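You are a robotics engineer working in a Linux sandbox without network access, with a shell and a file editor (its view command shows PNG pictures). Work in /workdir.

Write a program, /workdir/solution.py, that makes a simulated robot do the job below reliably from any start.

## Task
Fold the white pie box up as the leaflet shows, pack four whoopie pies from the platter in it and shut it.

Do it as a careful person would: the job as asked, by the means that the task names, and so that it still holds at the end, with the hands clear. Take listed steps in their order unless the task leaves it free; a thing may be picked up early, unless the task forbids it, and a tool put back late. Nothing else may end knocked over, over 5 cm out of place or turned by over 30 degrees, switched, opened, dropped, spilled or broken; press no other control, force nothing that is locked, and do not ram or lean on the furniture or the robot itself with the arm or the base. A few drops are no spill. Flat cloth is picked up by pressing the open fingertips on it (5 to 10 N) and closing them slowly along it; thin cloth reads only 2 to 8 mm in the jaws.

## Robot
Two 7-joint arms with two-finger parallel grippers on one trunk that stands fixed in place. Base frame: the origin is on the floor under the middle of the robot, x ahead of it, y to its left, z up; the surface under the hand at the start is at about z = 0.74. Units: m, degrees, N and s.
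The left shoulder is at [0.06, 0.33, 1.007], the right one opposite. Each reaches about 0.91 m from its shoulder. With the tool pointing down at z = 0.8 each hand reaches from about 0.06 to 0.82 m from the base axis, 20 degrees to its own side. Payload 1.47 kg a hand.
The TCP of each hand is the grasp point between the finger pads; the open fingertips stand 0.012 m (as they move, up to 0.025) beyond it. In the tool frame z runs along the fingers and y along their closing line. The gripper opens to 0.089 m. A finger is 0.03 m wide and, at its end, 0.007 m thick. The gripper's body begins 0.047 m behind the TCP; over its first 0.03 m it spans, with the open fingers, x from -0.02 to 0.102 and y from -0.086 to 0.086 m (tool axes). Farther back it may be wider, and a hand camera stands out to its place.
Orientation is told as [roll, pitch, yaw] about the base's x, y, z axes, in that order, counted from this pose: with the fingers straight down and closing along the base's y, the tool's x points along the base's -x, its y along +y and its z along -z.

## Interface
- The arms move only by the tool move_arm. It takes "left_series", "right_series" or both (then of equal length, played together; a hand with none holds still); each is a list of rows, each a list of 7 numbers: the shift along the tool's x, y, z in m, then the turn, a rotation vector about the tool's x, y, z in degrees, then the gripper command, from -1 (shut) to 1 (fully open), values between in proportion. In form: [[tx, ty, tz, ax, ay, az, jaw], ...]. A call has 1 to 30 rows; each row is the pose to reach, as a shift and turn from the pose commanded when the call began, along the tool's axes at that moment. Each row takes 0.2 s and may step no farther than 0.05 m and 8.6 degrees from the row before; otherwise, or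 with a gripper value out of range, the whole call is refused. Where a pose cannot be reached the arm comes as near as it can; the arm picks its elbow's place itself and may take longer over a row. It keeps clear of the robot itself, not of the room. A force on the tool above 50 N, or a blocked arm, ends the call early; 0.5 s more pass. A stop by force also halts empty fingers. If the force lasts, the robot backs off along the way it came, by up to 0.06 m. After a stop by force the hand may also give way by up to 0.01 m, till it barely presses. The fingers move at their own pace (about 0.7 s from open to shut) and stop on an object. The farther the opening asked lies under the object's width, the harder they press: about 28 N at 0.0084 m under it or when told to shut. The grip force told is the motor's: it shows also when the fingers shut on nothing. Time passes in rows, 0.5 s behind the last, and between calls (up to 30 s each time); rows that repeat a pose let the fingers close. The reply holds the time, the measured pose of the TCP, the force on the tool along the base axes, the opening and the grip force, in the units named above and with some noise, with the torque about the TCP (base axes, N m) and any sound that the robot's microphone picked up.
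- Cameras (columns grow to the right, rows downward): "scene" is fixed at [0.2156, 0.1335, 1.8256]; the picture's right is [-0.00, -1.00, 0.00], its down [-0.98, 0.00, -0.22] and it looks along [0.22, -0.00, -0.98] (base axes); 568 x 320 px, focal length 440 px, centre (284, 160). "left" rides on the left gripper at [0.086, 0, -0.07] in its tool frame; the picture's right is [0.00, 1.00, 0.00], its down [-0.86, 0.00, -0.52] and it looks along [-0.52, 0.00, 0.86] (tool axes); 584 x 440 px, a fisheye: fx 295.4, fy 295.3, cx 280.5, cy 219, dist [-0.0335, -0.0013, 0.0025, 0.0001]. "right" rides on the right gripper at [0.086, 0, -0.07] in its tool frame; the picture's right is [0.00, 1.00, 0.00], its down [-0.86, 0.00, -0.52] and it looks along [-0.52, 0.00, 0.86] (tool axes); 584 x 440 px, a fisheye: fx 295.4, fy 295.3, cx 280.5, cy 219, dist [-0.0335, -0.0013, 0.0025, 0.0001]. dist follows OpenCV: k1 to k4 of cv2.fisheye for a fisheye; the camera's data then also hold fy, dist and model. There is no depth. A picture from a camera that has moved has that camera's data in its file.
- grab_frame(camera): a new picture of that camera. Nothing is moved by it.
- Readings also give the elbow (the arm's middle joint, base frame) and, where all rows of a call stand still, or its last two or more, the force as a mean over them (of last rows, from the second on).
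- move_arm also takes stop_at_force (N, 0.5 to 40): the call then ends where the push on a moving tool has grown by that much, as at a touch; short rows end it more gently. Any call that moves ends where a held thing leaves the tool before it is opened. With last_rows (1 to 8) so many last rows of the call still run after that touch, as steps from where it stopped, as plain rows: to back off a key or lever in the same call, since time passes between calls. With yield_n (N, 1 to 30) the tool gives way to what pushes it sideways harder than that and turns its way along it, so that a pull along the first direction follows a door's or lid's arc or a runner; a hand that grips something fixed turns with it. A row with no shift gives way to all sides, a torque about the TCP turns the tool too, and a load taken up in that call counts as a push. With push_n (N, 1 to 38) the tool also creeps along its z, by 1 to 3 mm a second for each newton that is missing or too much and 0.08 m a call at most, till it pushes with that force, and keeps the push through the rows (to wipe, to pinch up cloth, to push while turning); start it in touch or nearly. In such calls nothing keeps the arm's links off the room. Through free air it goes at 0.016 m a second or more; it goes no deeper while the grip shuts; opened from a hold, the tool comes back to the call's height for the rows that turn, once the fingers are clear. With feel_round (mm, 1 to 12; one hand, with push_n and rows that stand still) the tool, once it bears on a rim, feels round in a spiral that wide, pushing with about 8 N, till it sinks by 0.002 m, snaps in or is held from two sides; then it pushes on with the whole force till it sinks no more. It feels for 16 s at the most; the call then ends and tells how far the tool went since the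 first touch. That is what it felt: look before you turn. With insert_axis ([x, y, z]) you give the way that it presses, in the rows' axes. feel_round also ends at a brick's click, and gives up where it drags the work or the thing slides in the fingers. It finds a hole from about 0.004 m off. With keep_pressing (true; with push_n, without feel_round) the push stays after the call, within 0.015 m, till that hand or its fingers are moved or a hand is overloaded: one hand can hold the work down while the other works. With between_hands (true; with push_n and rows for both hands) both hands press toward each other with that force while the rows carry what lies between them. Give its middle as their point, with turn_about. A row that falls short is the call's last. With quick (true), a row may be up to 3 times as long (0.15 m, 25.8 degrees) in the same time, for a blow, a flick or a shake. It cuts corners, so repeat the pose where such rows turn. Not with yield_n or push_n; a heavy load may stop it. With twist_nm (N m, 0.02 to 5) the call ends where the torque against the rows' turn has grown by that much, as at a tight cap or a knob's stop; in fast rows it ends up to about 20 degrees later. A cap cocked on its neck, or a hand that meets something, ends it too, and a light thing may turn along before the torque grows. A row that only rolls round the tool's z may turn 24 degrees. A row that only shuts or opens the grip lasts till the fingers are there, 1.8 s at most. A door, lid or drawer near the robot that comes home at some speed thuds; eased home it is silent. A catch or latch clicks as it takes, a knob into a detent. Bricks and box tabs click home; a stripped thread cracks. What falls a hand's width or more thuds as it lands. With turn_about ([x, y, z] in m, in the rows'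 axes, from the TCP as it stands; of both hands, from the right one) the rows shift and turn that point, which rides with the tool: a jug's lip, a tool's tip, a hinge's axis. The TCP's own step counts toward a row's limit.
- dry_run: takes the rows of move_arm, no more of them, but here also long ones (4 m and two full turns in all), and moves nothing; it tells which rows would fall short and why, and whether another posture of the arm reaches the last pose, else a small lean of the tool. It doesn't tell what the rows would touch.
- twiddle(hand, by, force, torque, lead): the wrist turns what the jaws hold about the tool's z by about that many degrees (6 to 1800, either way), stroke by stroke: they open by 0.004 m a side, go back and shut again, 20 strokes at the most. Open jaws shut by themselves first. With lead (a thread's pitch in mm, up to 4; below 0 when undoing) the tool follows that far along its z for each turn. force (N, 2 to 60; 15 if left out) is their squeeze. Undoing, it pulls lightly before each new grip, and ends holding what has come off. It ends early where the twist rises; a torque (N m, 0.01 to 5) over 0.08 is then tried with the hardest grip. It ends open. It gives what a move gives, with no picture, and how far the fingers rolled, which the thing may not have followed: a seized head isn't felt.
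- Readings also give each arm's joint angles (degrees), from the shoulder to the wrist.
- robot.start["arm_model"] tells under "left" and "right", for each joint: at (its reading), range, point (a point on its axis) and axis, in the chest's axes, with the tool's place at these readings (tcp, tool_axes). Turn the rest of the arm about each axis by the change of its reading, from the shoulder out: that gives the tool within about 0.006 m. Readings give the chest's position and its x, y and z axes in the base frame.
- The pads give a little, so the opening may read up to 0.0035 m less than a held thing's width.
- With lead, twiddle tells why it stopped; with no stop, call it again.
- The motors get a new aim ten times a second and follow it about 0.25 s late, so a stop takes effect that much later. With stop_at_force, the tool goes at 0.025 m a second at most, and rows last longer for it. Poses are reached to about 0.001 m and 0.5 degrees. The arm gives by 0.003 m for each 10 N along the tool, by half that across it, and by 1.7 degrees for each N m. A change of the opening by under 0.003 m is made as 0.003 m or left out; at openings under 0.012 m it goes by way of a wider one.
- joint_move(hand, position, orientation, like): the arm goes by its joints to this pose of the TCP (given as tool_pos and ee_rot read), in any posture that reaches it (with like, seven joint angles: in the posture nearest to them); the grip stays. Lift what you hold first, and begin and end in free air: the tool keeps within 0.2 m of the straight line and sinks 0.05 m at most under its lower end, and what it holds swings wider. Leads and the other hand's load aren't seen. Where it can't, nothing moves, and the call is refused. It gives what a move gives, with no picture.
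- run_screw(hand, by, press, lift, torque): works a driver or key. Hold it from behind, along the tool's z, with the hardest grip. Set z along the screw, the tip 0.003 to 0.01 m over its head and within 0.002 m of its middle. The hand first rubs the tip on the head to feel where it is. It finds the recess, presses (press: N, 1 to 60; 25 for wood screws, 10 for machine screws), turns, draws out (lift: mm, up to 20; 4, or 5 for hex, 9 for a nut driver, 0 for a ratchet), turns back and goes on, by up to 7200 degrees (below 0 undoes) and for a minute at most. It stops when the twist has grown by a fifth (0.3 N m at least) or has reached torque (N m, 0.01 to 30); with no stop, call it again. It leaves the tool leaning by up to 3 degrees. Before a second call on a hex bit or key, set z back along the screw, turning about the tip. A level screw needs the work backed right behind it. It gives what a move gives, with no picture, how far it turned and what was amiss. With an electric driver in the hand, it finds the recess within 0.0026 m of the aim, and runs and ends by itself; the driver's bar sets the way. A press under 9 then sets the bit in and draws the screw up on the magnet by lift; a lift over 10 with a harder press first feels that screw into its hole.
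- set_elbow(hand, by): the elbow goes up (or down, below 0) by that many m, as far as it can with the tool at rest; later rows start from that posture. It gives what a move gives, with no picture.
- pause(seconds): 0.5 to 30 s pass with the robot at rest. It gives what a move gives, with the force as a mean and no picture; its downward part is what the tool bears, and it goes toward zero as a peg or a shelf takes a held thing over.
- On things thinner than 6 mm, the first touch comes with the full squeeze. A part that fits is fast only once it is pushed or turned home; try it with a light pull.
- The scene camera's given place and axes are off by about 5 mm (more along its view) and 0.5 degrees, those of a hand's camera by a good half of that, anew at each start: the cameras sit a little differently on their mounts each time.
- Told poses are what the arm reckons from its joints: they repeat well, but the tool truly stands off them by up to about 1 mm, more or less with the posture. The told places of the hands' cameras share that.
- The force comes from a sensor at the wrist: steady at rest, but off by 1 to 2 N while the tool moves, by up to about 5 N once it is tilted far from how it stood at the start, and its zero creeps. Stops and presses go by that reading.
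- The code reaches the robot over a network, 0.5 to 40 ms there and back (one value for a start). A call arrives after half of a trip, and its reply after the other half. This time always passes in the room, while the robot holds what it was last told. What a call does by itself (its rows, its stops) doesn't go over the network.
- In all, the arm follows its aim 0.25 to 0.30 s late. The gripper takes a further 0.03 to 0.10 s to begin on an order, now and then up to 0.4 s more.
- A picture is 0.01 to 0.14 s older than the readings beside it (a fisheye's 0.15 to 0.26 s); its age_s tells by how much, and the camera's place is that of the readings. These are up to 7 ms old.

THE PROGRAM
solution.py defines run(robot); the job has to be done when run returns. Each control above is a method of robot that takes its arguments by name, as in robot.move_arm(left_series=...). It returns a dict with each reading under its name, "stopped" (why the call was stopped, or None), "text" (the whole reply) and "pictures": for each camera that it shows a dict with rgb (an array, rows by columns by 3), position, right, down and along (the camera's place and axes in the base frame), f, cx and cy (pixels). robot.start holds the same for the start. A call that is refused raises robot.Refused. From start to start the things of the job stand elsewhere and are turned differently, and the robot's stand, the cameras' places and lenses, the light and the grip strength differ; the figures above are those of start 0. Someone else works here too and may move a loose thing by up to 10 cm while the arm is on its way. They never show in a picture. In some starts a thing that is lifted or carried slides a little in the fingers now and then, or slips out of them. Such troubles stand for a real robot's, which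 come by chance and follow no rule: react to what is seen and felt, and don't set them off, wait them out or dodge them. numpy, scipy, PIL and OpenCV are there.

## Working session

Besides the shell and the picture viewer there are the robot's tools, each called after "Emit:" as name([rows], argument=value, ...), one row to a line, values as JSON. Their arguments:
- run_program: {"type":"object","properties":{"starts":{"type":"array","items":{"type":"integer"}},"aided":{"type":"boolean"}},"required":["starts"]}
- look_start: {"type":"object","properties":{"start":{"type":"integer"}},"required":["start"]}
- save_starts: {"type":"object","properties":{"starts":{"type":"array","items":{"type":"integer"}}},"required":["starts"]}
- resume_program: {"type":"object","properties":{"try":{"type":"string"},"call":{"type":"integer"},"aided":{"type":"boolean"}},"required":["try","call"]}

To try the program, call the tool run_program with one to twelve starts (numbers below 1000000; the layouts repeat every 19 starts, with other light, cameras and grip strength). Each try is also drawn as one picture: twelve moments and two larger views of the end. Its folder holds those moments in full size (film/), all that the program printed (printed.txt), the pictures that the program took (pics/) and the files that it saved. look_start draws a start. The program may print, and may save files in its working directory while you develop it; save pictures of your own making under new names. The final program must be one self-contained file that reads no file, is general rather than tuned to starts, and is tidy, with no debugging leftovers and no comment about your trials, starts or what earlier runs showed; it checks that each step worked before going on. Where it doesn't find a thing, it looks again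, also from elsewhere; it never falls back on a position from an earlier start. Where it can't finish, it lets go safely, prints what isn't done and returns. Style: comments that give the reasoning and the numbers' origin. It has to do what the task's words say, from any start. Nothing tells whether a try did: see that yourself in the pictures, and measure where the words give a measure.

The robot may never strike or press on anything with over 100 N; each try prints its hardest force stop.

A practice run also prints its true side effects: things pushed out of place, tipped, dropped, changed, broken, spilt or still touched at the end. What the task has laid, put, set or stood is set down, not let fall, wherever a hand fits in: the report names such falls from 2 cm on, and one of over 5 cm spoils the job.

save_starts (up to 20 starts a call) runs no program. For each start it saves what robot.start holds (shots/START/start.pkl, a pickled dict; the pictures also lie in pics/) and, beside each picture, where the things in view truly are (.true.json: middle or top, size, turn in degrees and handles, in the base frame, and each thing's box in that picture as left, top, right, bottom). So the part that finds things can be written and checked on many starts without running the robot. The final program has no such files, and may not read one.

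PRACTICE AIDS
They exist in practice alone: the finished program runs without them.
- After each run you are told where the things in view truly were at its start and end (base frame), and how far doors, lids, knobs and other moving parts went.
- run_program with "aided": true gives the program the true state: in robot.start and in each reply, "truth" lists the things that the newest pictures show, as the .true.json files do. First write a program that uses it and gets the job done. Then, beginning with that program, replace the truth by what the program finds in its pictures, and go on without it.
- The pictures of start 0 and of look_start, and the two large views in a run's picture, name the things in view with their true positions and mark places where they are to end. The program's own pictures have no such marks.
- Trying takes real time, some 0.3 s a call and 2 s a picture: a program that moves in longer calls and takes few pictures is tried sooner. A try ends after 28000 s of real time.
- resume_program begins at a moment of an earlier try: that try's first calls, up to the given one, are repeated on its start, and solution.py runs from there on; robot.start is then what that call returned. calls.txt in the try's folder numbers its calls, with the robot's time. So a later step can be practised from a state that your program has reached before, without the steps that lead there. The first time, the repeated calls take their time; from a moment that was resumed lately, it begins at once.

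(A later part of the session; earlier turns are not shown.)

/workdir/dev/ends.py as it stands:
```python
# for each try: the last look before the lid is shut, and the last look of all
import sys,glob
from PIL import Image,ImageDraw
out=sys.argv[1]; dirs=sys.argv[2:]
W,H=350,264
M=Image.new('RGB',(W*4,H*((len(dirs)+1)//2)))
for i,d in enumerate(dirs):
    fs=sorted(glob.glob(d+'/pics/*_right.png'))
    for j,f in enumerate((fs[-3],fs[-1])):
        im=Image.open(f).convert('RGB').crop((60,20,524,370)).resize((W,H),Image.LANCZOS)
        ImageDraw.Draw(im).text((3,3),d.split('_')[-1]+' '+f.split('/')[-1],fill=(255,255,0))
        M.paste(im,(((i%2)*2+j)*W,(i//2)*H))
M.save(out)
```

Emit:
run_program(starts=[61,62,63,64,65,66,67,68,69,70])

```text
start 61: the program ran to its end; ended at 714 s after 423 calls; force stops 0; side effects: none; picture: runs/062_start61/film.png
truly, at the start (base frame, m): white pie box middle [0.506, 0.218, 0.741], turned 0.0 degrees; whoopie pie middle [0.553, -0.17, 0.766], turned 115.0 degrees; white pie box inside top [0.506, 0.219, 0.743], turned 0.0 degrees; whoopie pie middle [0.436, -0.216, 0.766], turned -25.0 degrees; whoopie pie middle [0.514, -0.253, 0.766], turned 45.0 degrees; whoopie pie middle [0.475, -0.133, 0.766], turned -175.0 degrees; white pie box left side middle [0.389, 0.219, 0.741], turned to 0.0 degrees (shut 90.0, open 0.0); white pie box front wall middle [0.505, 0.095, 0.741], turned to -0.0 degrees (shut 90.0, open 0.0); white pie box left front ear middle [0.388, 0.096, 0.741], turned to -0.0 degrees (shut 90.0, open 0.0); white pie box wall top middle [0.505, 0.066, 0.741], turned to -0.0 degrees (shut 90.0, open 0.0); white pie box inner wall middle [0.505, 0.038, 0.741], turned to 0.0 degrees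 (shut 90.0, open 0.0); white pie box right side middle [0.624, 0.217, 0.741], turned to 0.0 degrees (shut 90.0, open 0.0); white pie box back wall middle [0.507, 0.34, 0.741], turned to -0.0 degrees (shut 90.0, open 0.0); white pie box left back ear middle [0.39, 0.34, 0.741], turned to 0.0 degrees (shut 90.0, open 0.0); white pie box right front ear middle [0.622, 0.094, 0.741], turned to -0.0 degrees (shut 90.0, open 0.0); white pie box right back ear middle [0.624, 0.338, 0.741], turned to 0.0 degrees (shut 90.0, open 0.0)
truly, at the end (base frame, m): white pie box middle [0.473, 0.126, 0.741], turned -1.0 degrees; white pie box inside top [0.473, 0.128, 0.743], turned -1.0 degrees; white pie box wall top middle [0.472, 0.033, 0.793], turned to 84.7 degrees (shut 90.0, open 0.0); white pie box lid middle [0.473, 0.134, 0.792], turned to 92.8 degrees (shut 90.0, open 0.0); white pie box lid flap middle [0.472, 0.041, 0.77], turned to 86.9 degrees (shut 90.0, open 0.0); white pie box inner wall middle [0.472, 0.037, 0.768], turned to 94.5 degrees (shut 90.0, open 0.0); white pie box front wall middle [0.472, 0.03, 0.767], turned to 89.5 degrees (shut 90.0, open 0.0); white pie box left front ear middle [0.409, 0.034, 0.767], turned to 89.6 degrees (shut 90.0, open 0.0); white pie box back wall middle [0.473, 0.224, 0.767], turned to 87.6 degrees (shut 90.0, open 0.0); white pie box left back ear middle [0.41, 0.22, 0.767], turned to 89.6 degrees (shut 90.0, open 0.0); white pie box right lid wing middle [0.558, 0.129, 0.772], turned to 93.6 degrees (shut 90.0, open 0.0); white pie box left lid wing middle [0.386, 0.131, 0.772], turned to 92.4 degrees (shut 90.0, open 0.0); white pie box right side middle [0.564, 0.126, 0.767], turned to 89.3 degrees (shut 90.0, open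 0.0); white pie box left side middle [0.381, 0.127, 0.767], turned to 89.3 degrees (shut 90.0, open 0.0); platter middle [0.494, -0.193, 0.746], turned -25.0 degrees; leaflet middle [0.816, 0.265, 0.873], turned -82.0 degrees
truly, parts that move: white pie box left side turns from 90 (shut) to 0 (open) degrees: 0 at the start, 0 to 142.2 on the way, 89.3 at the end; white pie box front wall turns from 90 (shut) to 0 (open) degrees: -0 at the start, -0 to 90.5 on the way, 89.5 at the end; white pie box left front ear turns from 90 (shut) to 0 (open) degrees: -0 at the start, -16.7 to 145.3 on the way, 89.6 at the end; white pie box wall top turns from 90 (shut) to 0 (open) degrees: -0 at the start, -0 to 97.7 on the way, 84.7 at the end; white pie box inner wall turns from 90 (shut) to 0 (open) degrees: 0 at the start, 0 to 109.2 on the way, 94.5 at the end; white pie box right side turns from 90 (shut) to 0 (open) degrees: 0 at the start, 0 to 141.4 on the way, 89.3 at the end; white pie box back wall turns from 90 (shut) to 0 (open) degrees: -0 at the start, -0 to 90.5 on the way, 87.6 at the end; white pie box left back ear turns from 90 (shut) to 0 (open) degrees: 0 at the start, -16.7 to 150.8 on the way, 89.6 at the end
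The box is folded, holds four pies and is shut.

start 62: the program ran to its end; ended at 686 s after 427 calls; force stops 0; side effects: none; picture: runs/062_start62/film.png
truly, at the start (base frame, m): white pie box middle [0.464, 0.189, 0.741], turned -18.0 degrees; whoopie pie middle [0.43, -0.15, 0.766], turned 76.0 degrees; white pie box inside top [0.464, 0.191, 0.743], turned -18.0 degrees; whoopie pie middle [0.31, -0.113, 0.766], turned -64.0 degrees; whoopie pie middle [0.347, -0.19, 0.766], turned 6.0 degrees; whoopie pie middle [0.392, -0.072, 0.766], turned 146.0 degrees; white pie box front wall middle [0.425, 0.073, 0.741], turned to -0.0 degrees (shut 90.0, open 0.0); white pie box wall top middle [0.416, 0.046, 0.741], turned to -0.0 degrees (shut 90.0, open 0.0); white pie box left side middle [0.352, 0.226, 0.741], turned to 0.0 degrees (shut 90.0, open 0.0); white pie box left front ear middle [0.314, 0.109, 0.741], turned to -0.0 degrees (shut 90.0, open 0.0); white pie box inner wall middle [0.408, 0.019, 0.741], turned to 0.0 degrees (shut 90.0, open 0.0); white pie box right side middle [0.575, 0.153, 0.741], turned to 0.0 degrees (shut 90.0, open 0.0); platter middle [0.37, -0.131, 0.746], turned -64.0 degrees; white pie box right front ear middle [0.537, 0.036, 0.741], turned to -0.0 degrees (shut 90.0, open 0.0); white pie box back wall middle [0.502, 0.306, 0.741], turned to -0.0 degrees (shut 90.0, open 0.0); white pie box left back ear middle [0.39, 0.341, 0.741], turned to 0.0 degrees (shut 90.0, open 0.0)
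truly, at the end (base frame, m): white pie box middle [0.422, 0.124, 0.741], turned 0.0 degrees; white pie box inside top [0.422, 0.126, 0.743], turned 0.0 degrees; white pie box wall top middle [0.421, 0.031, 0.793], turned to 87.3 degrees (shut 90.0, open 0.0); white pie box lid middle [0.422, 0.131, 0.792], turned to 92.8 degrees (shut 90.0, open 0.0); white pie box lid flap middle [0.421, 0.039, 0.77], turned to 86.9 degrees (shut 90.0, open 0.0); white pie box inner wall middle [0.421, 0.035, 0.768], turned to 91.9 degrees (shut 90.0, open 0.0); white pie box front wall middle [0.421, 0.027, 0.767], turned to 89.4 degrees (shut 90.0, open 0.0); white pie box left front ear middle [0.359, 0.031, 0.767], turned to 89.6 degrees (shut 90.0, open 0.0); white pie box back wall middle [0.422, 0.222, 0.767], turned to 87.6 degrees (shut 90.0, open 0.0); white pie box left back ear middle [0.359, 0.218, 0.767], turned to 89.6 degrees (shut 90.0, open 0.0); white pie box right lid wing middle [0.508, 0.128, 0.772], turned to 92.7 degrees (shut 90.0, open 0.0); white pie box left lid wing middle [0.335, 0.128, 0.772], turned to 91.6 degrees (shut 90.0, open 0.0); white pie box right side middle [0.513, 0.124, 0.767], turned to 89.3 degrees (shut 90.0, open 0.0); white pie box left side middle [0.33, 0.125, 0.767], turned to 89.3 degrees (shut 90.0, open 0.0); platter middle [0.37, -0.131, 0.746], turned -64.0 degrees; leaflet middle [0.74, 0.252, 0.873], turned -103.0 degrees
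truly, parts that move: white pie box front wall turns from 90 (shut) to 0 (open) degrees: -0 at the start, -0 to 90.6 on the way, 89.4 at the end; white pie box wall top turns from 90 (shut) to 0 (open) degrees: -0 at the start, -0 to 97 on the way, 87.3 at the end; white pie box left side turns from 90 (shut) to 0 (open) degrees: 0 at the start, 0 to 142.2 on the way, 89.3 at the end; white pie box left front ear turns from 90 (shut) to 0 (open) degrees: -0 at the start, -16.6 to 143.4 on the way, 89.6 at the end; white pie box inner wall turns from 90 (shut) to 0 (open) degrees: 0 at the start, 0 to 109.4 on the way, 91.9 at the end; white pie box right side turns from 90 (shut) to 0 (open) degrees: 0 at the start, 0 to 141.9 on the way, 89.3 at the end; white pie box right front ear turns from 90 (shut) to 0 (open) degrees: -0 at the start, -15.3 to 146.8 on the way, 89.6 at the end; white pie box back wall turns from 90 (shut) to 0 (open) degrees: -0 at the start, -0.1 to 90.5 on the way, 87.6 at the end
The box is folded, holds four pies and is shut.

start 63: the program ran to its end; ended at 676 s after 423 calls; force stops 0; side effects: none; picture: runs/062_start63/film.png
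truly, at the start (base frame, m): white pie box middle [0.363, 0.136, 0.741], turned 11.0 degrees; whoopie pie middle [0.49, -0.15, 0.766], turned 144.0 degrees; white pie box inside top [0.363, 0.137, 0.743], turned 11.0 degrees; whoopie pie middle [0.497, -0.242, 0.766], turned 74.0 degrees; whoopie pie middle [0.405, -0.156, 0.766], turned -146.0 degrees; whoopie pie middle [0.411, -0.248, 0.766], turned 4.0 degrees; white pie box right side middle [0.478, 0.158, 0.741], turned to 0.0 degrees (shut 90.0, open 0.0); white pie box right front ear middle [0.501, 0.037, 0.741], turned to -0.0 degrees (shut 90.0, open 0.0); white pie box front wall middle [0.386, 0.015, 0.741], turned to -0.0 degrees (shut 90.0, open 0.0); white pie box wall top middle [0.392, -0.013, 0.741], turned to -0.0 degrees (shut 90.0, open 0.0); leaflet middle [0.69, 0.188, 0.873], turned -99.0 degrees; white pie box inner wall middle [0.397, -0.041, 0.741], turned to 0.0 degrees (shut 90.0, open 0.0); white pie box right back ear middle [0.455, 0.277, 0.741], turned to 0.0 degrees (shut 90.0, open 0.0); platter middle [0.451, -0.199, 0.746], turned 4.0 degrees; white pie box back wall middle [0.34, 0.256, 0.741], turned to -0.0 degrees (shut 90.0, open 0.0); white pie box left side middle [0.248, 0.113, 0.741], turned to 0.0 degrees (shut 90.0, open 0.0)
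truly, at the end (base frame, m): white pie box middle [0.423, 0.127, 0.741], turned 0.0 degrees; white pie box inside top [0.423, 0.129, 0.743], turned 0.0 degrees; white pie box wall top middle [0.423, 0.034, 0.793], turned to 86.5 degrees (shut 90.0, open 0.0); white pie box lid middle [0.423, 0.134, 0.792], turned to 92.4 degrees (shut 90.0, open 0.0); white pie box lid flap middle [0.423, 0.042, 0.771], turned to 87.2 degrees (shut 90.0, open 0.0); white pie box inner wall middle [0.423, 0.038, 0.768], turned to 92.7 degrees (shut 90.0, open 0.0); white pie box front wall middle [0.423, 0.03, 0.767], turned to 89.4 degrees (shut 90.0, open 0.0); white pie box left front ear middle [0.36, 0.034, 0.767], turned to 89.6 degrees (shut 90.0, open 0.0); white pie box back wall middle [0.422, 0.225, 0.767], turned to 87.5 degrees (shut 90.0, open 0.0); white pie box left back ear middle [0.359, 0.22, 0.767], turned to 89.6 degrees (shut 90.0, open 0.0); white pie box right lid wing middle [0.509, 0.131, 0.772], turned to 92.5 degrees (shut 90.0, open 0.0); white pie box left lid wing middle [0.336, 0.131, 0.772], turned to 91.4 degrees (shut 90.0, open 0.0); white pie box right side middle [0.514, 0.128, 0.767], turned to 89.3 degrees (shut 90.0, open 0.0); white pie box left side middle [0.331, 0.127, 0.767], turned to 89.3 degrees (shut 90.0, open 0.0); leaflet middle [0.69, 0.188, 0.873], turned -99.0 degrees; platter middle [0.451, -0.199, 0.746], turned 4.0 degrees
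truly, parts that move: white pie box right side turns from 90 (shut) to 0 (open) degrees: 0 at the start, 0 to 141.8 on the way, 89.3 at the end; white pie box right front ear turns from 90 (shut) to 0 (open) degrees: -0 at the start, -15.1 to 145.9 on the way, 89.6 at the end; white pie box front wall turns from 90 (shut) to 0 (open) degrees: -0 at the start, -0 to 90.6 on the way, 89.4 at the end; white pie box wall top turns from 90 (shut) to 0 (open) degrees: -0 at the start, -0 to 97.9 on the way, 86.5 at the end; white pie box inner wall turns from 90 (shut) to 0 (open) degrees: 0 at the start, 0 to 109.4 on the way, 92.7 at the end; white pie box right back ear turns from 90 (shut) to 0 (open) degrees: 0 at the start, -15 to 147.6 on the way, 89.6 at the end; white pie box back wall turns from 90 (shut) to 0 (open) degrees: -0 at the start, -0.1 to 90.5 on the way, 87.5 at the end; white pie box left side turns from 90 (shut) to 0 (open) degrees: 0 at the start, 0 to 142.2 on the way, 89.3 at the end
The box is folded, holds four pies and is shut.

start 64: the program ran to its end; ended at 709 s after 421 calls; force stops 0; side effects: none; picture: runs/062_start64/film.png
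truly, at the start (base frame, m): white pie box middle [0.48, 0.09, 0.741], turned -9.0 degrees; whoopie pie middle [0.526, -0.239, 0.766], turned 172.0 degrees; white pie box inside top [0.481, 0.092, 0.743], turned -9.0 degrees; whoopie pie middle [0.536, -0.364, 0.766], turned 32.0 degrees; whoopie pie middle [0.469, -0.311, 0.766], turned -38.0 degrees; whoopie pie middle [0.593, -0.292, 0.766], turned 102.0 degrees; white pie box front wall middle [0.461, -0.03, 0.741], turned to -0.0 degrees (shut 90.0, open 0.0); white pie box wall top middle [0.456, -0.059, 0.741], turned to -0.0 degrees (shut 90.0, open 0.0); white pie box left side middle [0.365, 0.109, 0.741], turned to 0.0 degrees (shut 90.0, open 0.0); white pie box left front ear middle [0.345, -0.012, 0.741], turned to -0.0 degrees (shut 90.0, open 0.0); white pie box inner wall middle [0.452, -0.087, 0.741], turned to 0.0 degrees (shut 90.0, open 0.0); white pie box right side middle [0.596, 0.072, 0.741], turned to 0.0 degrees (shut 90.0, open 0.0); white pie box right front ear middle [0.577, -0.049, 0.741], turned to -0.0 degrees (shut 90.0, open 0.0); platter middle [0.531, -0.301, 0.746], turned -38.0 degrees; white pie box back wall middle [0.499, 0.211, 0.741], turned to -0.0 degrees (shut 90.0, open 0.0); white pie box left back ear middle [0.384, 0.229, 0.741], turned to 0.0 degrees (shut 90.0, open 0.0)
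truly, at the end (base frame, m): white pie box middle [0.423, 0.127, 0.741], turned -1.0 degrees; white pie box inside top [0.423, 0.129, 0.743], turned -1.0 degrees; white pie box wall top middle [0.422, 0.033, 0.793], turned to 88.7 degrees (shut 90.0, open 0.0); white pie box lid middle [0.423, 0.134, 0.792], turned to 92.6 degrees (shut 90.0, open 0.0); white pie box lid flap middle [0.422, 0.042, 0.771], turned to 87.1 degrees (shut 90.0, open 0.0); white pie box inner wall middle [0.422, 0.037, 0.768], turned to 90.5 degrees (shut 90.0, open 0.0); white pie box front wall middle [0.422, 0.03, 0.767], turned to 89.4 degrees (shut 90.0, open 0.0); white pie box left front ear middle [0.359, 0.034, 0.767], turned to 89.6 degrees (shut 90.0, open 0.0); white pie box back wall middle [0.424, 0.225, 0.767], turned to 87.5 degrees (shut 90.0, open 0.0); white pie box left back ear middle [0.361, 0.221, 0.767], turned to 89.5 degrees (shut 90.0, open 0.0); white pie box right lid wing middle [0.509, 0.13, 0.772], turned to 92.6 degrees (shut 90.0, open 0.0); white pie box left lid wing middle [0.336, 0.131, 0.772], turned to 91.1 degrees (shut 90.0, open 0.0); white pie box left side middle [0.331, 0.128, 0.767], turned to 89.3 degrees (shut 90.0, open 0.0); white pie box right side middle [0.515, 0.126, 0.767], turned to 89.3 degrees (shut 90.0, open 0.0); leaflet middle [0.817, 0.109, 0.873], turned -95.0 degrees; platter middle [0.531, -0.301, 0.746], turned -38.0 degrees
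truly, parts that move: white pie box front wall turns from 90 (shut) to 0 (open) degrees: -0 at the start, -0 to 90.6 on the way, 89.4 at the end; white pie box wall top turns from 90 (shut) to 0 (open) degrees: -0 at the start, -0 to 97.2 on the way, 88.7 at the end; white pie box left side turns from 90 (shut) to 0 (open) degrees: 0 at the start, 0 to 141.6 on the way, 89.3 at the end; white pie box left front ear turns from 90 (shut) to 0 (open) degrees: -0 at the start, -14.6 to 146.1 on the way, 89.6 at the end; white pie box inner wall turns from 90 (shut) to 0 (open) degrees: 0 at the start, 0 to 109.1 on the way, 90.5 at the end; white pie box right side turns from 90 (shut) to 0 (open) degrees: 0 at the start, 0 to 141.3 on the way, 89.3 at the end; white pie box right front ear turns from 90 (shut) to 0 (open) degrees: -0 at the start, -13.9 to 142.4 on the way, 89.6 at the end; white pie box back wall turns from 90 (shut) to 0 (open) degrees: -0 at the start, -0.1 to 90.5 on the way, 87.5 at the end
The box is folded, holds four pies and is shut.

start 65: the program ran to its end; ended at 698 s after 422 calls; force stops 0; side effects: none; picture: runs/062_start65/film.png
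truly, at the start (base frame, m): white pie box middle [0.417, 0.252, 0.741], turned 23.0 degrees; whoopie pie middle [0.575, -0.182, 0.766], turned 21.0 degrees; white pie box inside top [0.416, 0.253, 0.743], turned 23.0 degrees; whoopie pie middle [0.494, -0.138, 0.766], turned -49.0 degrees; whoopie pie middle [0.616, -0.106, 0.766], turned 91.0 degrees; whoopie pie middle [0.535, -0.062, 0.766], turned -119.0 degrees; leaflet middle [0.763, 0.341, 0.873], turned -74.0 degrees; white pie box right front ear middle [0.573, 0.185, 0.741], turned to -0.0 degrees (shut 90.0, open 0.0); white pie box right side middle [0.525, 0.297, 0.741], turned to 0.0 degrees (shut 90.0, open 0.0); white pie box front wall middle [0.465, 0.139, 0.741], turned to -0.0 degrees (shut 90.0, open 0.0); white pie box wall top middle [0.476, 0.113, 0.741], turned to -0.0 degrees (shut 90.0, open 0.0); white pie box inner wall middle [0.487, 0.086, 0.741], turned to 0.0 degrees (shut 90.0, open 0.0); white pie box right back ear middle [0.477, 0.41, 0.741], turned to 0.0 degrees (shut 90.0, open 0.0); white pie box back wall middle [0.369, 0.364, 0.741], turned to -0.0 degrees (shut 90.0, open 0.0); platter middle [0.555, -0.122, 0.746], turned -119.0 degrees; white pie box left front ear middle [0.357, 0.093, 0.741], turned to -0.0 degrees (shut 90.0, open 0.0)
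truly, at the end (base frame, m): white pie box middle [0.433, 0.125, 0.741], turned 0.0 degrees; white pie box inside top [0.433, 0.126, 0.743], turned 0.0 degrees; white pie box wall top middle [0.433, 0.031, 0.793], turned to 85.8 degrees (shut 90.0, open 0.0); white pie box lid middle [0.433, 0.132, 0.792], turned to 92.5 degrees (shut 90.0, open 0.0); white pie box lid flap middle [0.433, 0.04, 0.771], turned to 87.2 degrees (shut 90.0, open 0.0); white pie box inner wall middle [0.433, 0.035, 0.768], turned to 93.4 degrees (shut 90.0, open 0.0); white pie box front wall middle [0.433, 0.028, 0.767], turned to 89.4 degrees (shut 90.0, open 0.0); white pie box left front ear middle [0.371, 0.031, 0.767], turned to 89.6 degrees (shut 90.0, open 0.0); white pie box back wall middle [0.433, 0.222, 0.767], turned to 87.5 degrees (shut 90.0, open 0.0); white pie box left back ear middle [0.37, 0.218, 0.767], turned to 89.6 degrees (shut 90.0, open 0.0); white pie box right lid wing middle [0.52, 0.128, 0.772], turned to 91.9 degrees (shut 90.0, open 0.0); white pie box left lid wing middle [0.347, 0.129, 0.772], turned to 92.2 degrees (shut 90.0, open 0.0); white pie box right side middle [0.525, 0.125, 0.767], turned to 89.3 degrees (shut 90.0, open 0.0); white pie box left side middle [0.341, 0.125, 0.767], turned to 89.3 degrees (shut 90.0, open 0.0); platter middle [0.555, -0.122, 0.746], turned -119.0 degrees; leaflet middle [0.763, 0.341, 0.873], turned -74.0 degrees
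truly, parts that move: white pie box right front ear turns from 90 (shut) to 0 (open) degrees: -0 at the start, -13.8 to 141.1 on the way, 89.6 at the end; white pie box right side turns from 90 (shut) to 0 (open) degrees: 0 at the start, 0 to 141.2 on the way, 89.3 at the end; white pie box front wall turns from 90 (shut) to 0 (open) degrees: -0 at the start, -0 to 90.5 on the way, 89.4 at the end; white pie box wall top turns from 90 (shut) to 0 (open) degrees: -0 at the start, -0 to 97.1 on the way, 85.8 at the end; white pie box inner wall turns from 90 (shut) to 0 (open) degrees: 0 at the start, 0 to 109.4 on the way, 93.4 at the end; white pie box right back ear turns from 90 (shut) to 0 (open) degrees: 0 at the start, -13.7 to 150.9 on the way, 89.6 at the end; white pie box back wall turns from 90 (shut) to 0 (open) degrees: -0 at the start, -0.4 to 90.5 on the way, 87.5 at the end; white pie box left front ear turns from 90 (shut) to 0 (open) degrees: -0 at the start, -16.5 to 148 on the way, 89.6 at the end
The box is folded, holds four pies and is shut.

start 66: the program ran to its end; ended at 683 s after 423 calls; force stops 0; side effects: none; picture: runs/062_start66/film.png
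truly, at the start (base frame, m): white pie box middle [0.414, 0.171, 0.741], turned -3.0 degrees; whoopie pie middle [0.495, -0.088, 0.766], turned -125.0 degrees; white pie box inside top [0.414, 0.173, 0.743], turned -3.0 degrees; whoopie pie middle [0.586, -0.08, 0.766], turned 165.0 degrees; whoopie pie middle [0.594, -0.165, 0.766], turned 95.0 degrees; whoopie pie middle [0.502, -0.173, 0.766], turned -55.0 degrees; white pie box right side middle [0.531, 0.165, 0.741], turned to 0.0 degrees (shut 90.0, open 0.0); white pie box back wall middle [0.42, 0.293, 0.741], turned to -0.0 degrees (shut 90.0, open 0.0); white pie box right back ear middle [0.537, 0.287, 0.741], turned to 0.0 degrees (shut 90.0, open 0.0); white pie box front wall middle [0.407, 0.049, 0.741], turned to -0.0 degrees (shut 90.0, open 0.0); white pie box left side middle [0.297, 0.178, 0.741], turned to 0.0 degrees (shut 90.0, open 0.0); white pie box right front ear middle [0.524, 0.043, 0.741], turned to -0.0 degrees (shut 90.0, open 0.0); white pie box wall top middle [0.405, 0.02, 0.741], turned to -0.0 degrees (shut 90.0, open 0.0); white pie box left back ear middle [0.304, 0.299, 0.741], turned to 0.0 degrees (shut 90.0, open 0.0); white pie box inner wall middle [0.404, -0.008, 0.741], turned to 0.0 degrees (shut 90.0, open 0.0); white pie box left front ear middle [0.29, 0.055, 0.741], turned to -0.0 degrees (shut 90.0, open 0.0)
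truly, at the end (base frame, m): white pie box middle [0.436, 0.127, 0.741], turned 0.0 degrees; white pie box inside top [0.436, 0.128, 0.743], turned 0.0 degrees; white pie box wall top middle [0.435, 0.033, 0.793], turned to 86.5 degrees (shut 90.0, open 0.0); white pie box lid middle [0.436, 0.134, 0.792], turned to 92.8 degrees (shut 90.0, open 0.0); white pie box lid flap middle [0.435, 0.042, 0.77], turned to 86.9 degrees (shut 90.0, open 0.0); white pie box inner wall middle [0.435, 0.037, 0.768], turned to 92.7 degrees (shut 90.0, open 0.0); white pie box front wall middle [0.435, 0.03, 0.767], turned to 89.4 degrees (shut 90.0, open 0.0); white pie box left front ear middle [0.373, 0.034, 0.767], turned to 89.6 degrees (shut 90.0, open 0.0); white pie box back wall middle [0.436, 0.224, 0.767], turned to 87.6 degrees (shut 90.0, open 0.0); white pie box left back ear middle [0.373, 0.221, 0.767], turned to 89.6 degrees (shut 90.0, open 0.0); white pie box right lid wing middle [0.522, 0.13, 0.772], turned to 91.9 degrees (shut 90.0, open 0.0); white pie box left lid wing middle [0.35, 0.131, 0.772], turned to 92.4 degrees (shut 90.0, open 0.0); white pie box right side middle [0.527, 0.126, 0.767], turned to 89.3 degrees (shut 90.0, open 0.0); white pie box left side middle [0.344, 0.127, 0.767], turned to 89.3 degrees (shut 90.0, open 0.0); platter middle [0.544, -0.127, 0.746], turned 95.0 degrees; leaflet middle [0.731, 0.342, 0.873], turned -93.0 degrees
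truly, parts that move: white pie box right side turns from 90 (shut) to 0 (open) degrees: 0 at the start, 0 to 141.9 on the way, 89.3 at the end; white pie box back wall turns from 90 (shut) to 0 (open) degrees: -0 at the start, -0.6 to 90.5 on the way, 87.6 at the end; white pie box right back ear turns from 90 (shut) to 0 (open) degrees: 0 at the start, -15.8 to 148.8 on the way, 89.6 at the end; white pie box front wall turns from 90 (shut) to 0 (open) degrees: -0 at the start, -0 to 90.5 on the way, 89.4 at the end; white pie box left side turns from 90 (shut) to 0 (open) degrees: 0 at the start, 0 to 142.5 on the way, 89.3 at the end; white pie box right front ear turns from 90 (shut) to 0 (open) degrees: -0 at the start, -15.8 to 143.9 on the way, 89.6 at the end; white pie box wall top turns from 90 (shut) to 0 (open) degrees: -0 at the start, -0 to 97.1 on the way, 86.5 at the end; white pie box left back ear turns from 90 (shut) to 0 (open) degrees: 0 at the start, -17.3 to 151.5 on the way, 89.6 at the end
The box is folded, holds four pies and is shut.

start 67: the program ran to its end; ended at 701 s after 423 calls; force stops 0; side effects: none; picture: runs/062_start67/film.png
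truly, at the start (base frame, m): white pie box middle [0.45, 0.097, 0.741], turned -14.0 degrees; whoopie pie middle [0.411, -0.298, 0.766], turned -46.0 degrees; white pie box inside top [0.451, 0.098, 0.743], turned -14.0 degrees; whoopie pie middle [0.449, -0.22, 0.766], turned -116.0 degrees; whoopie pie middle [0.532, -0.261, 0.766], turned 94.0 degrees; whoopie pie middle [0.494, -0.338, 0.766], turned 24.0 degrees; white pie box front wall middle [0.421, -0.022, 0.741], turned to -0.0 degrees (shut 90.0, open 0.0); white pie box left side middle [0.337, 0.125, 0.741], turned to 0.0 degrees (shut 90.0, open 0.0); white pie box left front ear middle [0.307, 0.006, 0.741], turned to -0.0 degrees (shut 90.0, open 0.0); platter middle [0.472, -0.279, 0.746], turned -116.0 degrees; white pie box wall top middle [0.414, -0.05, 0.741], turned to -0.0 degrees (shut 90.0, open 0.0); white pie box inner wall middle [0.407, -0.078, 0.741], turned to 0.0 degrees (shut 90.0, open 0.0); white pie box right side middle [0.564, 0.068, 0.741], turned to 0.0 degrees (shut 90.0, open 0.0); white pie box right front ear middle [0.535, -0.05, 0.741], turned to -0.0 degrees (shut 90.0, open 0.0); white pie box back wall middle [0.48, 0.215, 0.741], turned to -0.0 degrees (shut 90.0, open 0.0); white pie box left back ear middle [0.366, 0.243, 0.741], turned to 0.0 degrees (shut 90.0, open 0.0)
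truly, at the end (base frame, m): white pie box middle [0.434, 0.124, 0.741], turned 0.0 degrees; white pie box inside top [0.434, 0.126, 0.743], turned 0.0 degrees; white pie box wall top middle [0.434, 0.031, 0.793], turned to 85.9 degrees (shut 90.0, open 0.0); white pie box lid middle [0.434, 0.132, 0.792], turned to 92.5 degrees (shut 90.0, open 0.0); white pie box lid flap middle [0.434, 0.039, 0.771], turned to 87.1 degrees (shut 90.0, open 0.0); white pie box inner wall middle [0.434, 0.035, 0.768], turned to 93.3 degrees (shut 90.0, open 0.0); white pie box front wall middle [0.434, 0.028, 0.767], turned to 89.4 degrees (shut 90.0, open 0.0); white pie box left front ear middle [0.371, 0.031, 0.767], turned to 89.6 degrees (shut 90.0, open 0.0); white pie box back wall middle [0.434, 0.222, 0.767], turned to 87.5 degrees (shut 90.0, open 0.0); white pie box left back ear middle [0.371, 0.218, 0.767], turned to 89.6 degrees (shut 90.0, open 0.0); white pie box left lid wing middle [0.348, 0.128, 0.772], turned to 91.8 degrees (shut 90.0, open 0.0); white pie box right lid wing middle [0.52, 0.128, 0.772], turned to 92.2 degrees (shut 90.0, open 0.0); white pie box left side middle [0.342, 0.125, 0.767], turned to 89.3 degrees (shut 90.0, open 0.0); white pie box right side middle [0.526, 0.124, 0.767], turned to 89.3 degrees (shut 90.0, open 0.0); leaflet middle [0.747, 0.13, 0.873], turned -97.0 degrees; platter middle [0.472, -0.279, 0.746], turned -116.0 degrees
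truly, parts that move: white pie box front wall turns from 90 (shut) to 0 (open) degrees: -0 at the start, -0 to 90.6 on the way, 89.4 at the end; white pie box left side turns from 90 (shut) to 0 (open) degrees: 0 at the start, 0 to 142.3 on the way, 89.3 at the end; white pie box left front ear turns from 90 (shut) to 0 (open) degrees: -0 at the start, -16.7 to 144 on the way, 89.6 at the end; white pie box wall top turns from 90 (shut) to 0 (open) degrees: -0 at the start, -0 to 97.4 on the way, 85.9 at the end; white pie box inner wall turns from 90 (shut) to 0 (open) degrees: 0 at the start, 0 to 109.1 on the way, 93.3 at the end; white pie box right side turns from 90 (shut) to 0 (open) degrees: 0 at the start, 0 to 141.9 on the way, 89.3 at the end; white pie box right front ear turns from 90 (shut) to 0 (open) degrees: -0 at the start, -15.9 to 144.1 on the way, 89.6 at the end; white pie box back wall turns from 90 (shut) to 0 (open) degrees: -0 at the start, -0.2 to 90.5 on the way, 87.5 at the end
The box is folded, holds four pies and is shut.

start 68: the program ran to its end; ended at 716 s after 432 calls; force stops 0; side effects: none; picture: runs/062_start68/film.png
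truly, at the start (base frame, m): white pie box middle [0.404, 0.21, 0.741], turned -22.0 degrees; whoopie pie middle [0.545, -0.138, 0.766], turned -129.0 degrees; white pie box inside top [0.405, 0.212, 0.743], turned -22.0 degrees; whoopie pie middle [0.563, -0.263, 0.766], turned 11.0 degrees; whoopie pie middle [0.491, -0.206, 0.766], turned -59.0 degrees; whoopie pie middle [0.617, -0.196, 0.766], turned 81.0 degrees; white pie box right side middle [0.512, 0.166, 0.741], turned to 0.0 degrees (shut 90.0, open 0.0); white pie box right back ear middle [0.558, 0.279, 0.741], turned to 0.0 degrees (shut 90.0, open 0.0); white pie box back wall middle [0.45, 0.324, 0.741], turned to -0.0 degrees (shut 90.0, open 0.0); white pie box right front ear middle [0.466, 0.053, 0.741], turned to -0.0 degrees (shut 90.0, open 0.0); white pie box front wall middle [0.358, 0.097, 0.741], turned to -0.0 degrees (shut 90.0, open 0.0); platter middle [0.554, -0.201, 0.746], turned -129.0 degrees; white pie box wall top middle [0.347, 0.07, 0.741], turned to -0.0 degrees (shut 90.0, open 0.0); white pie box left side middle [0.295, 0.254, 0.741], turned to 0.0 degrees (shut 90.0, open 0.0); white pie box inner wall middle [0.336, 0.044, 0.741], turned to 0.0 degrees (shut 90.0, open 0.0); white pie box left back ear middle [0.341, 0.367, 0.741], turned to 0.0 degrees (shut 90.0, open 0.0)
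truly, at the end (base frame, m): white pie box middle [0.433, 0.124, 0.741], turned 0.0 degrees; white pie box inside top [0.433, 0.125, 0.743], turned 0.0 degrees; white pie box wall top middle [0.432, 0.03, 0.793], turned to 86.7 degrees (shut 90.0, open 0.0); white pie box lid middle [0.433, 0.131, 0.793], turned to 92.2 degrees (shut 90.0, open 0.0); white pie box lid flap middle [0.432, 0.038, 0.772], turned to 87.5 degrees (shut 90.0, open 0.0); white pie box inner wall middle [0.432, 0.034, 0.768], turned to 92.5 degrees (shut 90.0, open 0.0); white pie box front wall middle [0.432, 0.027, 0.767], turned to 89.4 degrees (shut 90.0, open 0.0); white pie box left front ear middle [0.37, 0.031, 0.767], turned to 89.6 degrees (shut 90.0, open 0.0); white pie box back wall middle [0.434, 0.221, 0.767], turned to 87.5 degrees (shut 90.0, open 0.0); white pie box left back ear middle [0.37, 0.218, 0.767], turned to 89.5 degrees (shut 90.0, open 0.0); white pie box right lid wing middle [0.519, 0.127, 0.773], turned to 92.7 degrees (shut 90.0, open 0.0); white pie box left lid wing middle [0.347, 0.128, 0.773], turned to 91.2 degrees (shut 90.0, open 0.0); white pie box right side middle [0.525, 0.123, 0.767], turned to 89.2 degrees (shut 90.0, open 0.0); white pie box left side middle [0.341, 0.124, 0.767], turned to 89.2 degrees (shut 90.0, open 0.0); platter middle [0.557, -0.199, 0.746], turned -129.0 degrees; leaflet middle [0.794, 0.196, 0.873], turned -101.0 degrees
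truly, parts that move: white pie box right side turns from 90 (shut) to 0 (open) degrees: 0 at the start, 0 to 141.5 on the way, 89.2 at the end; white pie box right back ear turns from 90 (shut) to 0 (open) degrees: 0 at the start, -14.4 to 149.1 on the way, 89.5 at the end; white pie box back wall turns from 90 (shut) to 0 (open) degrees: -0 at the start, -0.1 to 90.5 on the way, 87.5 at the end; white pie box right front ear turns from 90 (shut) to 0 (open) degrees: -0 at the start, -14.4 to 144.8 on the way, 89.6 at the end; white pie box front wall turns from 90 (shut) to 0 (open) degrees: -0 at the start, -0 to 90.5 on the way, 89.4 at the end; white pie box wall top turns from 90 (shut) to 0 (open) degrees: -0 at the start, -0 to 97.4 on the way, 86.7 at the end; white pie box left side turns from 90 (shut) to 0 (open) degrees: 0 at the start, 0 to 142 on the way, 89.2 at the end; white pie box inner wall turns from 90 (shut) to 0 (open) degrees: 0 at the start, 0 to 109.4 on the way, 92.5 at the end
While trying to pack pie 3: the fingers met something beside the pie.
The box is folded, holds four pies and is shut.

start 69: the program ran to its end; ended at 786 s after 485 calls; force stops 1, the hardest at 50 N; side effects: none; picture: runs/062_start69/film.png
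truly, at the start (base frame, m): white pie box middle [0.414, 0.116, 0.741], turned -30.0 degrees; whoopie pie middle [0.462, -0.196, 0.766], turned 171.0 degrees; white pie box inside top [0.415, 0.117, 0.743], turned -30.0 degrees; whoopie pie middle [0.389, -0.241, 0.766], turned -119.0 degrees; whoopie pie middle [0.437, -0.319, 0.766], turned 31.0 degrees; whoopie pie middle [0.51, -0.275, 0.766], turned 101.0 degrees; white pie box right side middle [0.516, 0.057, 0.741], turned to 0.0 degrees (shut 90.0, open 0.0); white pie box right front ear middle [0.454, -0.049, 0.741], turned to -0.0 degrees (shut 90.0, open 0.0); white pie box right back ear middle [0.577, 0.162, 0.741], turned to 0.0 degrees (shut 90.0, open 0.0); leaflet middle [0.755, 0.149, 0.873], turned -101.0 degrees; white pie box front wall middle [0.353, 0.01, 0.741], turned to -0.0 degrees (shut 90.0, open 0.0); white pie box wall top middle [0.338, -0.015, 0.741], turned to -0.0 degrees (shut 90.0, open 0.0); platter middle [0.449, -0.258, 0.746], turned 31.0 degrees; white pie box inner wall middle [0.324, -0.04, 0.741], turned to 0.0 degrees (shut 90.0, open 0.0); white pie box back wall middle [0.476, 0.221, 0.741], turned to -0.0 degrees (shut 90.0, open 0.0); white pie box right lid wing middle [0.629, 0.272, 0.741], turned to 0.0 degrees (shut 90.0, open 0.0)
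truly, at the end (base frame, m): white pie box middle [0.427, 0.129, 0.741], turned 0.0 degrees; white pie box inside top [0.427, 0.131, 0.743], turned 0.0 degrees; white pie box wall top middle [0.427, 0.035, 0.793], turned to 86.6 degrees (shut 90.0, open 0.0); white pie box lid middle [0.427, 0.136, 0.792], turned to 92.9 degrees (shut 90.0, open 0.0); white pie box lid flap middle [0.427, 0.044, 0.77], turned to 86.8 degrees (shut 90.0, open 0.0); white pie box inner wall middle [0.427, 0.039, 0.768], turned to 92.5 degrees (shut 90.0, open 0.0); white pie box front wall middle [0.427, 0.032, 0.767], turned to 89.4 degrees (shut 90.0, open 0.0); white pie box left front ear middle [0.364, 0.036, 0.767], turned to 89.6 degrees (shut 90.0, open 0.0); white pie box back wall middle [0.428, 0.227, 0.767], turned to 87.6 degrees (shut 90.0, open 0.0); white pie box left back ear middle [0.364, 0.223, 0.767], turned to 89.5 degrees (shut 90.0, open 0.0); white pie box right lid wing middle [0.513, 0.132, 0.772], turned to 93.2 degrees (shut 90.0, open 0.0); white pie box left lid wing middle [0.341, 0.133, 0.772], turned to 91.1 degrees (shut 90.0, open 0.0); white pie box right side middle [0.519, 0.129, 0.767], turned to 89.3 degrees (shut 90.0, open 0.0); white pie box left side middle [0.335, 0.129, 0.767], turned to 89.3 degrees (shut 90.0, open 0.0); leaflet middle [0.755, 0.149, 0.873], turned -101.0 degrees; platter middle [0.449, -0.258, 0.746], turned 32.0 degrees
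truly, parts that move: white pie box right side turns from 90 (shut) to 0 (open) degrees: 0 at the start, 0 to 141.7 on the way, 89.3 at the end; white pie box right front ear turns from 90 (shut) to 0 (open) degrees: -0 at the start, -14.7 to 145.9 on the way, 89.6 at the end; white pie box right back ear turns from 90 (shut) to 0 (open) degrees: 0 at the start, -14.7 to 144.6 on the way, 89.6 at the end; white pie box front wall turns from 90 (shut) to 0 (open) degrees: -0 at the start, -0 to 90.6 on the way, 89.4 at the end; white pie box wall top turns from 90 (shut) to 0 (open) degrees: -0 at the start, -0 to 97.2 on the way, 86.6 at the end; white pie box inner wall turns from 90 (shut) to 0 (open) degrees: 0 at the start, 0 to 109 on the way, 92.5 at the end; white pie box back wall turns from 90 (shut) to 0 (open) degrees: -0 at the start, -0.1 to 90.5 on the way, 87.6 at the end; white pie box right lid wing turns from 90 (shut) to 0 (open) degrees: 0 at the start, 0 to 162.1 on the way, 93.2 at the end
While trying to stand the back wall and lid up: stopped in row 9 (right hand): the force on the tool passed its limit at 50 N (the readings are from after the stop); the commanded pose is now the measured one.
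The box is folded, holds four pies and is shut.

start 70: the program ran to its end; ended at 701 s after 423 calls; force stops 0; side effects: none; picture: runs/062_start70/film.png
truly, at the start (base frame, m): white pie box middle [0.492, 0.208, 0.741], turned 20.0 degrees; whoopie pie middle [0.457, -0.228, 0.766], turned -22.0 degrees; white pie box inside top [0.491, 0.209, 0.743], turned 20.0 degrees; whoopie pie middle [0.549, -0.232, 0.766], turned 48.0 degrees; whoopie pie middle [0.461, -0.143, 0.766], turned -92.0 degrees; whoopie pie middle [0.553, -0.146, 0.766], turned 118.0 degrees; white pie box left side middle [0.382, 0.167, 0.741], turned to 0.0 degrees (shut 90.0, open 0.0); platter middle [0.505, -0.187, 0.746], turned -92.0 degrees; white pie box left back ear middle [0.34, 0.281, 0.741], turned to 0.0 degrees (shut 90.0, open 0.0); white pie box back wall middle [0.449, 0.322, 0.741], turned to -0.0 degrees (shut 90.0, open 0.0); white pie box left front ear middle [0.424, 0.052, 0.741], turned to -0.0 degrees (shut 90.0, open 0.0); white pie box front wall middle [0.534, 0.093, 0.741], turned to -0.0 degrees (shut 90.0, open 0.0); white pie box wall top middle [0.544, 0.066, 0.741], turned to -0.0 degrees (shut 90.0, open 0.0); white pie box right side middle [0.601, 0.248, 0.741], turned to 0.0 degrees (shut 90.0, open 0.0); white pie box inner wall middle [0.554, 0.039, 0.741], turned to 0.0 degrees (shut 90.0, open 0.0); white pie box right back ear middle [0.559, 0.362, 0.741], turned to 0.0 degrees (shut 90.0, open 0.0)
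truly, at the end (base frame, m): white pie box middle [0.434, 0.127, 0.741], turned 0.0 degrees; white pie box inside top [0.434, 0.129, 0.743], turned 0.0 degrees; white pie box wall top middle [0.434, 0.034, 0.793], turned to 87.2 degrees (shut 90.0, open 0.0); white pie box lid middle [0.434, 0.134, 0.792], turned to 92.6 degrees (shut 90.0, open 0.0); white pie box lid flap middle [0.434, 0.042, 0.771], turned to 87.1 degrees (shut 90.0, open 0.0); white pie box inner wall middle [0.434, 0.037, 0.768], turned to 92.0 degrees (shut 90.0, open 0.0); white pie box front wall middle [0.434, 0.03, 0.767], turned to 89.4 degrees (shut 90.0, open 0.0); white pie box left front ear middle [0.371, 0.034, 0.767], turned to 89.6 degrees (shut 90.0, open 0.0); white pie box back wall middle [0.434, 0.225, 0.767], turned to 87.5 degrees (shut 90.0, open 0.0); white pie box left back ear middle [0.37, 0.22, 0.767], turned to 89.6 degrees (shut 90.0, open 0.0); white pie box right lid wing middle [0.519, 0.131, 0.772], turned to 93.6 degrees (shut 90.0, open 0.0); white pie box left lid wing middle [0.347, 0.131, 0.772], turned to 90.9 degrees (shut 90.0, open 0.0); white pie box right side middle [0.526, 0.127, 0.767], turned to 89.3 degrees (shut 90.0, open 0.0); white pie box left side middle [0.342, 0.127, 0.767], turned to 89.3 degrees (shut 90.0, open 0.0); platter middle [0.505, -0.187, 0.746], turned -92.0 degrees; leaflet middle [0.81, 0.233, 0.873], turned -88.0 degrees
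truly, parts that move: white pie box left side turns from 90 (shut) to 0 (open) degrees: 0 at the start, 0 to 141 on the way, 89.3 at the end; white pie box left back ear turns from 90 (shut) to 0 (open) degrees: 0 at the start, -13.4 to 147.1 on the way, 89.6 at the end; white pie box back wall turns from 90 (shut) to 0 (open) degrees: -0 at the start, -0.1 to 90.5 on the way, 87.5 at the end; white pie box left front ear turns from 90 (shut) to 0 (open) degrees: -0 at the start, -13.4 to 143.3 on the way, 89.6 at the end; white pie box front wall turns from 90 (shut) to 0 (open) degrees: -0 at the start, -0 to 90.6 on the way, 89.4 at the end; white pie box wall top turns from 90 (shut) to 0 (open) degrees: -0 at the start, -0 to 96.9 on the way, 87.2 at the end; white pie box right side turns from 90 (shut) to 0 (open) degrees: 0 at the start, 0 to 141.2 on the way, 89.3 at the end; white pie box inner wall turns from 90 (shut) to 0 (open) degrees: 0 at the start, 0 to 108.9 on the way, 92 at the end
The box is folded, holds four pies and is shut.
```

```bash
cd /workdir; cmp solution.py dev/solution_062.py && echo same; python dev/ends.py /tmp/ends062.png runs/062_start*; for s in 68 69; do echo == $s; cat runs/062_start$s/printed.txt; ls runs/062_start$s runs/062_start$s/film; done; awk '$2>325 && $2<480' runs/062_start69/calls.txt | awk '{printf "%s:%s:%s ", $1,$2,substr($4,1,2)}'; echo; ls runs/062_start69/pics/*.png | xargs -n1 basename | tr '\n' ' '
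```

```text
same
== 68
While trying to pack pie 3: the fingers met something beside the pie.
The box is folded, holds four pies and is shut.
runs/062_start68:
calls.txt
film
film.png
pics
printed.txt
solution.py

runs/062_start68/film:
00_0s.png
01_24s.png
02_59s.png
03_87s.png
04_128s.png
05_161s.png
06_229s.png
07_285s.png
08_399s.png
09_505s.png
10_657s.png
11_716s.png
== 69
While trying to stand the back wall and lid up: stopped in row 9 (right hand): the force on the tool passed its limit at 50 N (the readings are from after the stop); the commanded pose is now the measured one.
The box is folded, holds four pies and is shut.
runs/062_start69:
calls.txt
film
film.png
pics
printed.txt
solution.py

runs/062_start69/film:
00_0s.png
01_41s.png
02_63s.png
03_100s.png
04_150s.png
05_191s.png
06_264s.png
07_328s.png
08_461s.png
09_636s.png
10_709s.png
11_786s.png
195:325.3:mo 196:325.3:gr 197:325.4:gr 198:327.9:mo 199:329.2:mo 200:331.3:mo 201:331.3:gr 202:332.5:mo 203:334.4:mo 204:336.5:mo 205:337.6:mo 206:339.0:mo 207:340.4:mo 208:342.1:mo 209:348.6:mo 210:351.0:mo 211:352.3:mo 212:353.6:mo 213:354.8:mo 214:356.9:mo 215:359.2:mo 216:360.4:mo 217:362.0:jo 218:362.7:mo 219:362.7:gr 220:362.8:gr 221:365.1:mo 222:367.1:mo 223:367.1:gr 224:368.3:mo 225:369.7:mo 226:371.0:mo 227:374.0:mo 228:375.5:mo 229:376.4:mo 230:378.0:mo 231:380.2:mo 232:381.0:mo 233:382.9:mo 234:383.7:mo 235:385.8:mo 236:387.7:mo 237:389.3:jo 238:390.1:mo 239:390.1:gr 240:390.1:gr 241:392.6:mo 242:394.5:mo 243:394.6:gr 244:395.7:mo 245:397.2:mo 246:398.6:mo 247:401.3:mo 248:402.8:mo 249:403.8:mo 250:405.3:mo 251:411.4:mo 252:414.8:mo 253:416.5:mo 254:417.4:mo 255:418.6:mo 256:421.3:mo 257:423.2:mo 258:425.5:jo 259:426.2:mo 260:426.2:gr 261:426.3:gr 262:428.3:mo 263:428.4:gr 264:429.3:mo 265:430.3:mo 266:431.8:mo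 267:433.3:mo 268:434.9:mo 269:436.6:mo 270:437.3:mo 271:437.3:gr 272:437.4:gr 273:439.8:mo 274:440.6:mo 275:442.1:mo 276:442.1:gr 277:445.1:mo 278:448.2:mo 279:449.9:mo 280:451.2:mo 281:452.4:mo 282:454.4:mo 283:456.1:mo 284:461.4:mo 285:463.2:mo 286:464.1:mo 287:470.6:mo 288:471.4:mo 289:473.9:mo 290:475.8:mo 291:476.7:mo 292:478.6:mo 
000_left.png 000_right.png 000_scene.png 006_left.png 007_right.png 012_left.png 013_right.png 016_left.png 024_left.png 025_right.png 028_left.png 038_left.png 039_right.png 041_right.png 067_left.png 068_right.png 070_left.png 094_left.png 095_right.png 099_left.png 118_left.png 119_right.png 122_right.png 141_left.png 142_right.png 145_left.png 199_left.png 200_right.png 202_right.png 210_left.png 211_right.png 214_right.png 231_left.png 232_right.png 237_left.png 256_left.png 257_right.png 261_right.png 278_left.png 279_right.png 282_right.png 300_left.png 301_right.png 303_right.png 312_left.png 313_right.png 317_left.png 342_left.png 343_right.png 347_left.png 371_left.png 372_right.png 375_left.png 399_left.png 400_right.png 404_left.png 424_left.png 425_right.png 429_right.png 443_left.png 444_right.png 447_right.png 462_left.png 463_right.png 466_right.png 480_left.png 481_right.png 485_right.png 499_left.png 500_right.png 504_right.png 536_left.png 537_right.png 
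```

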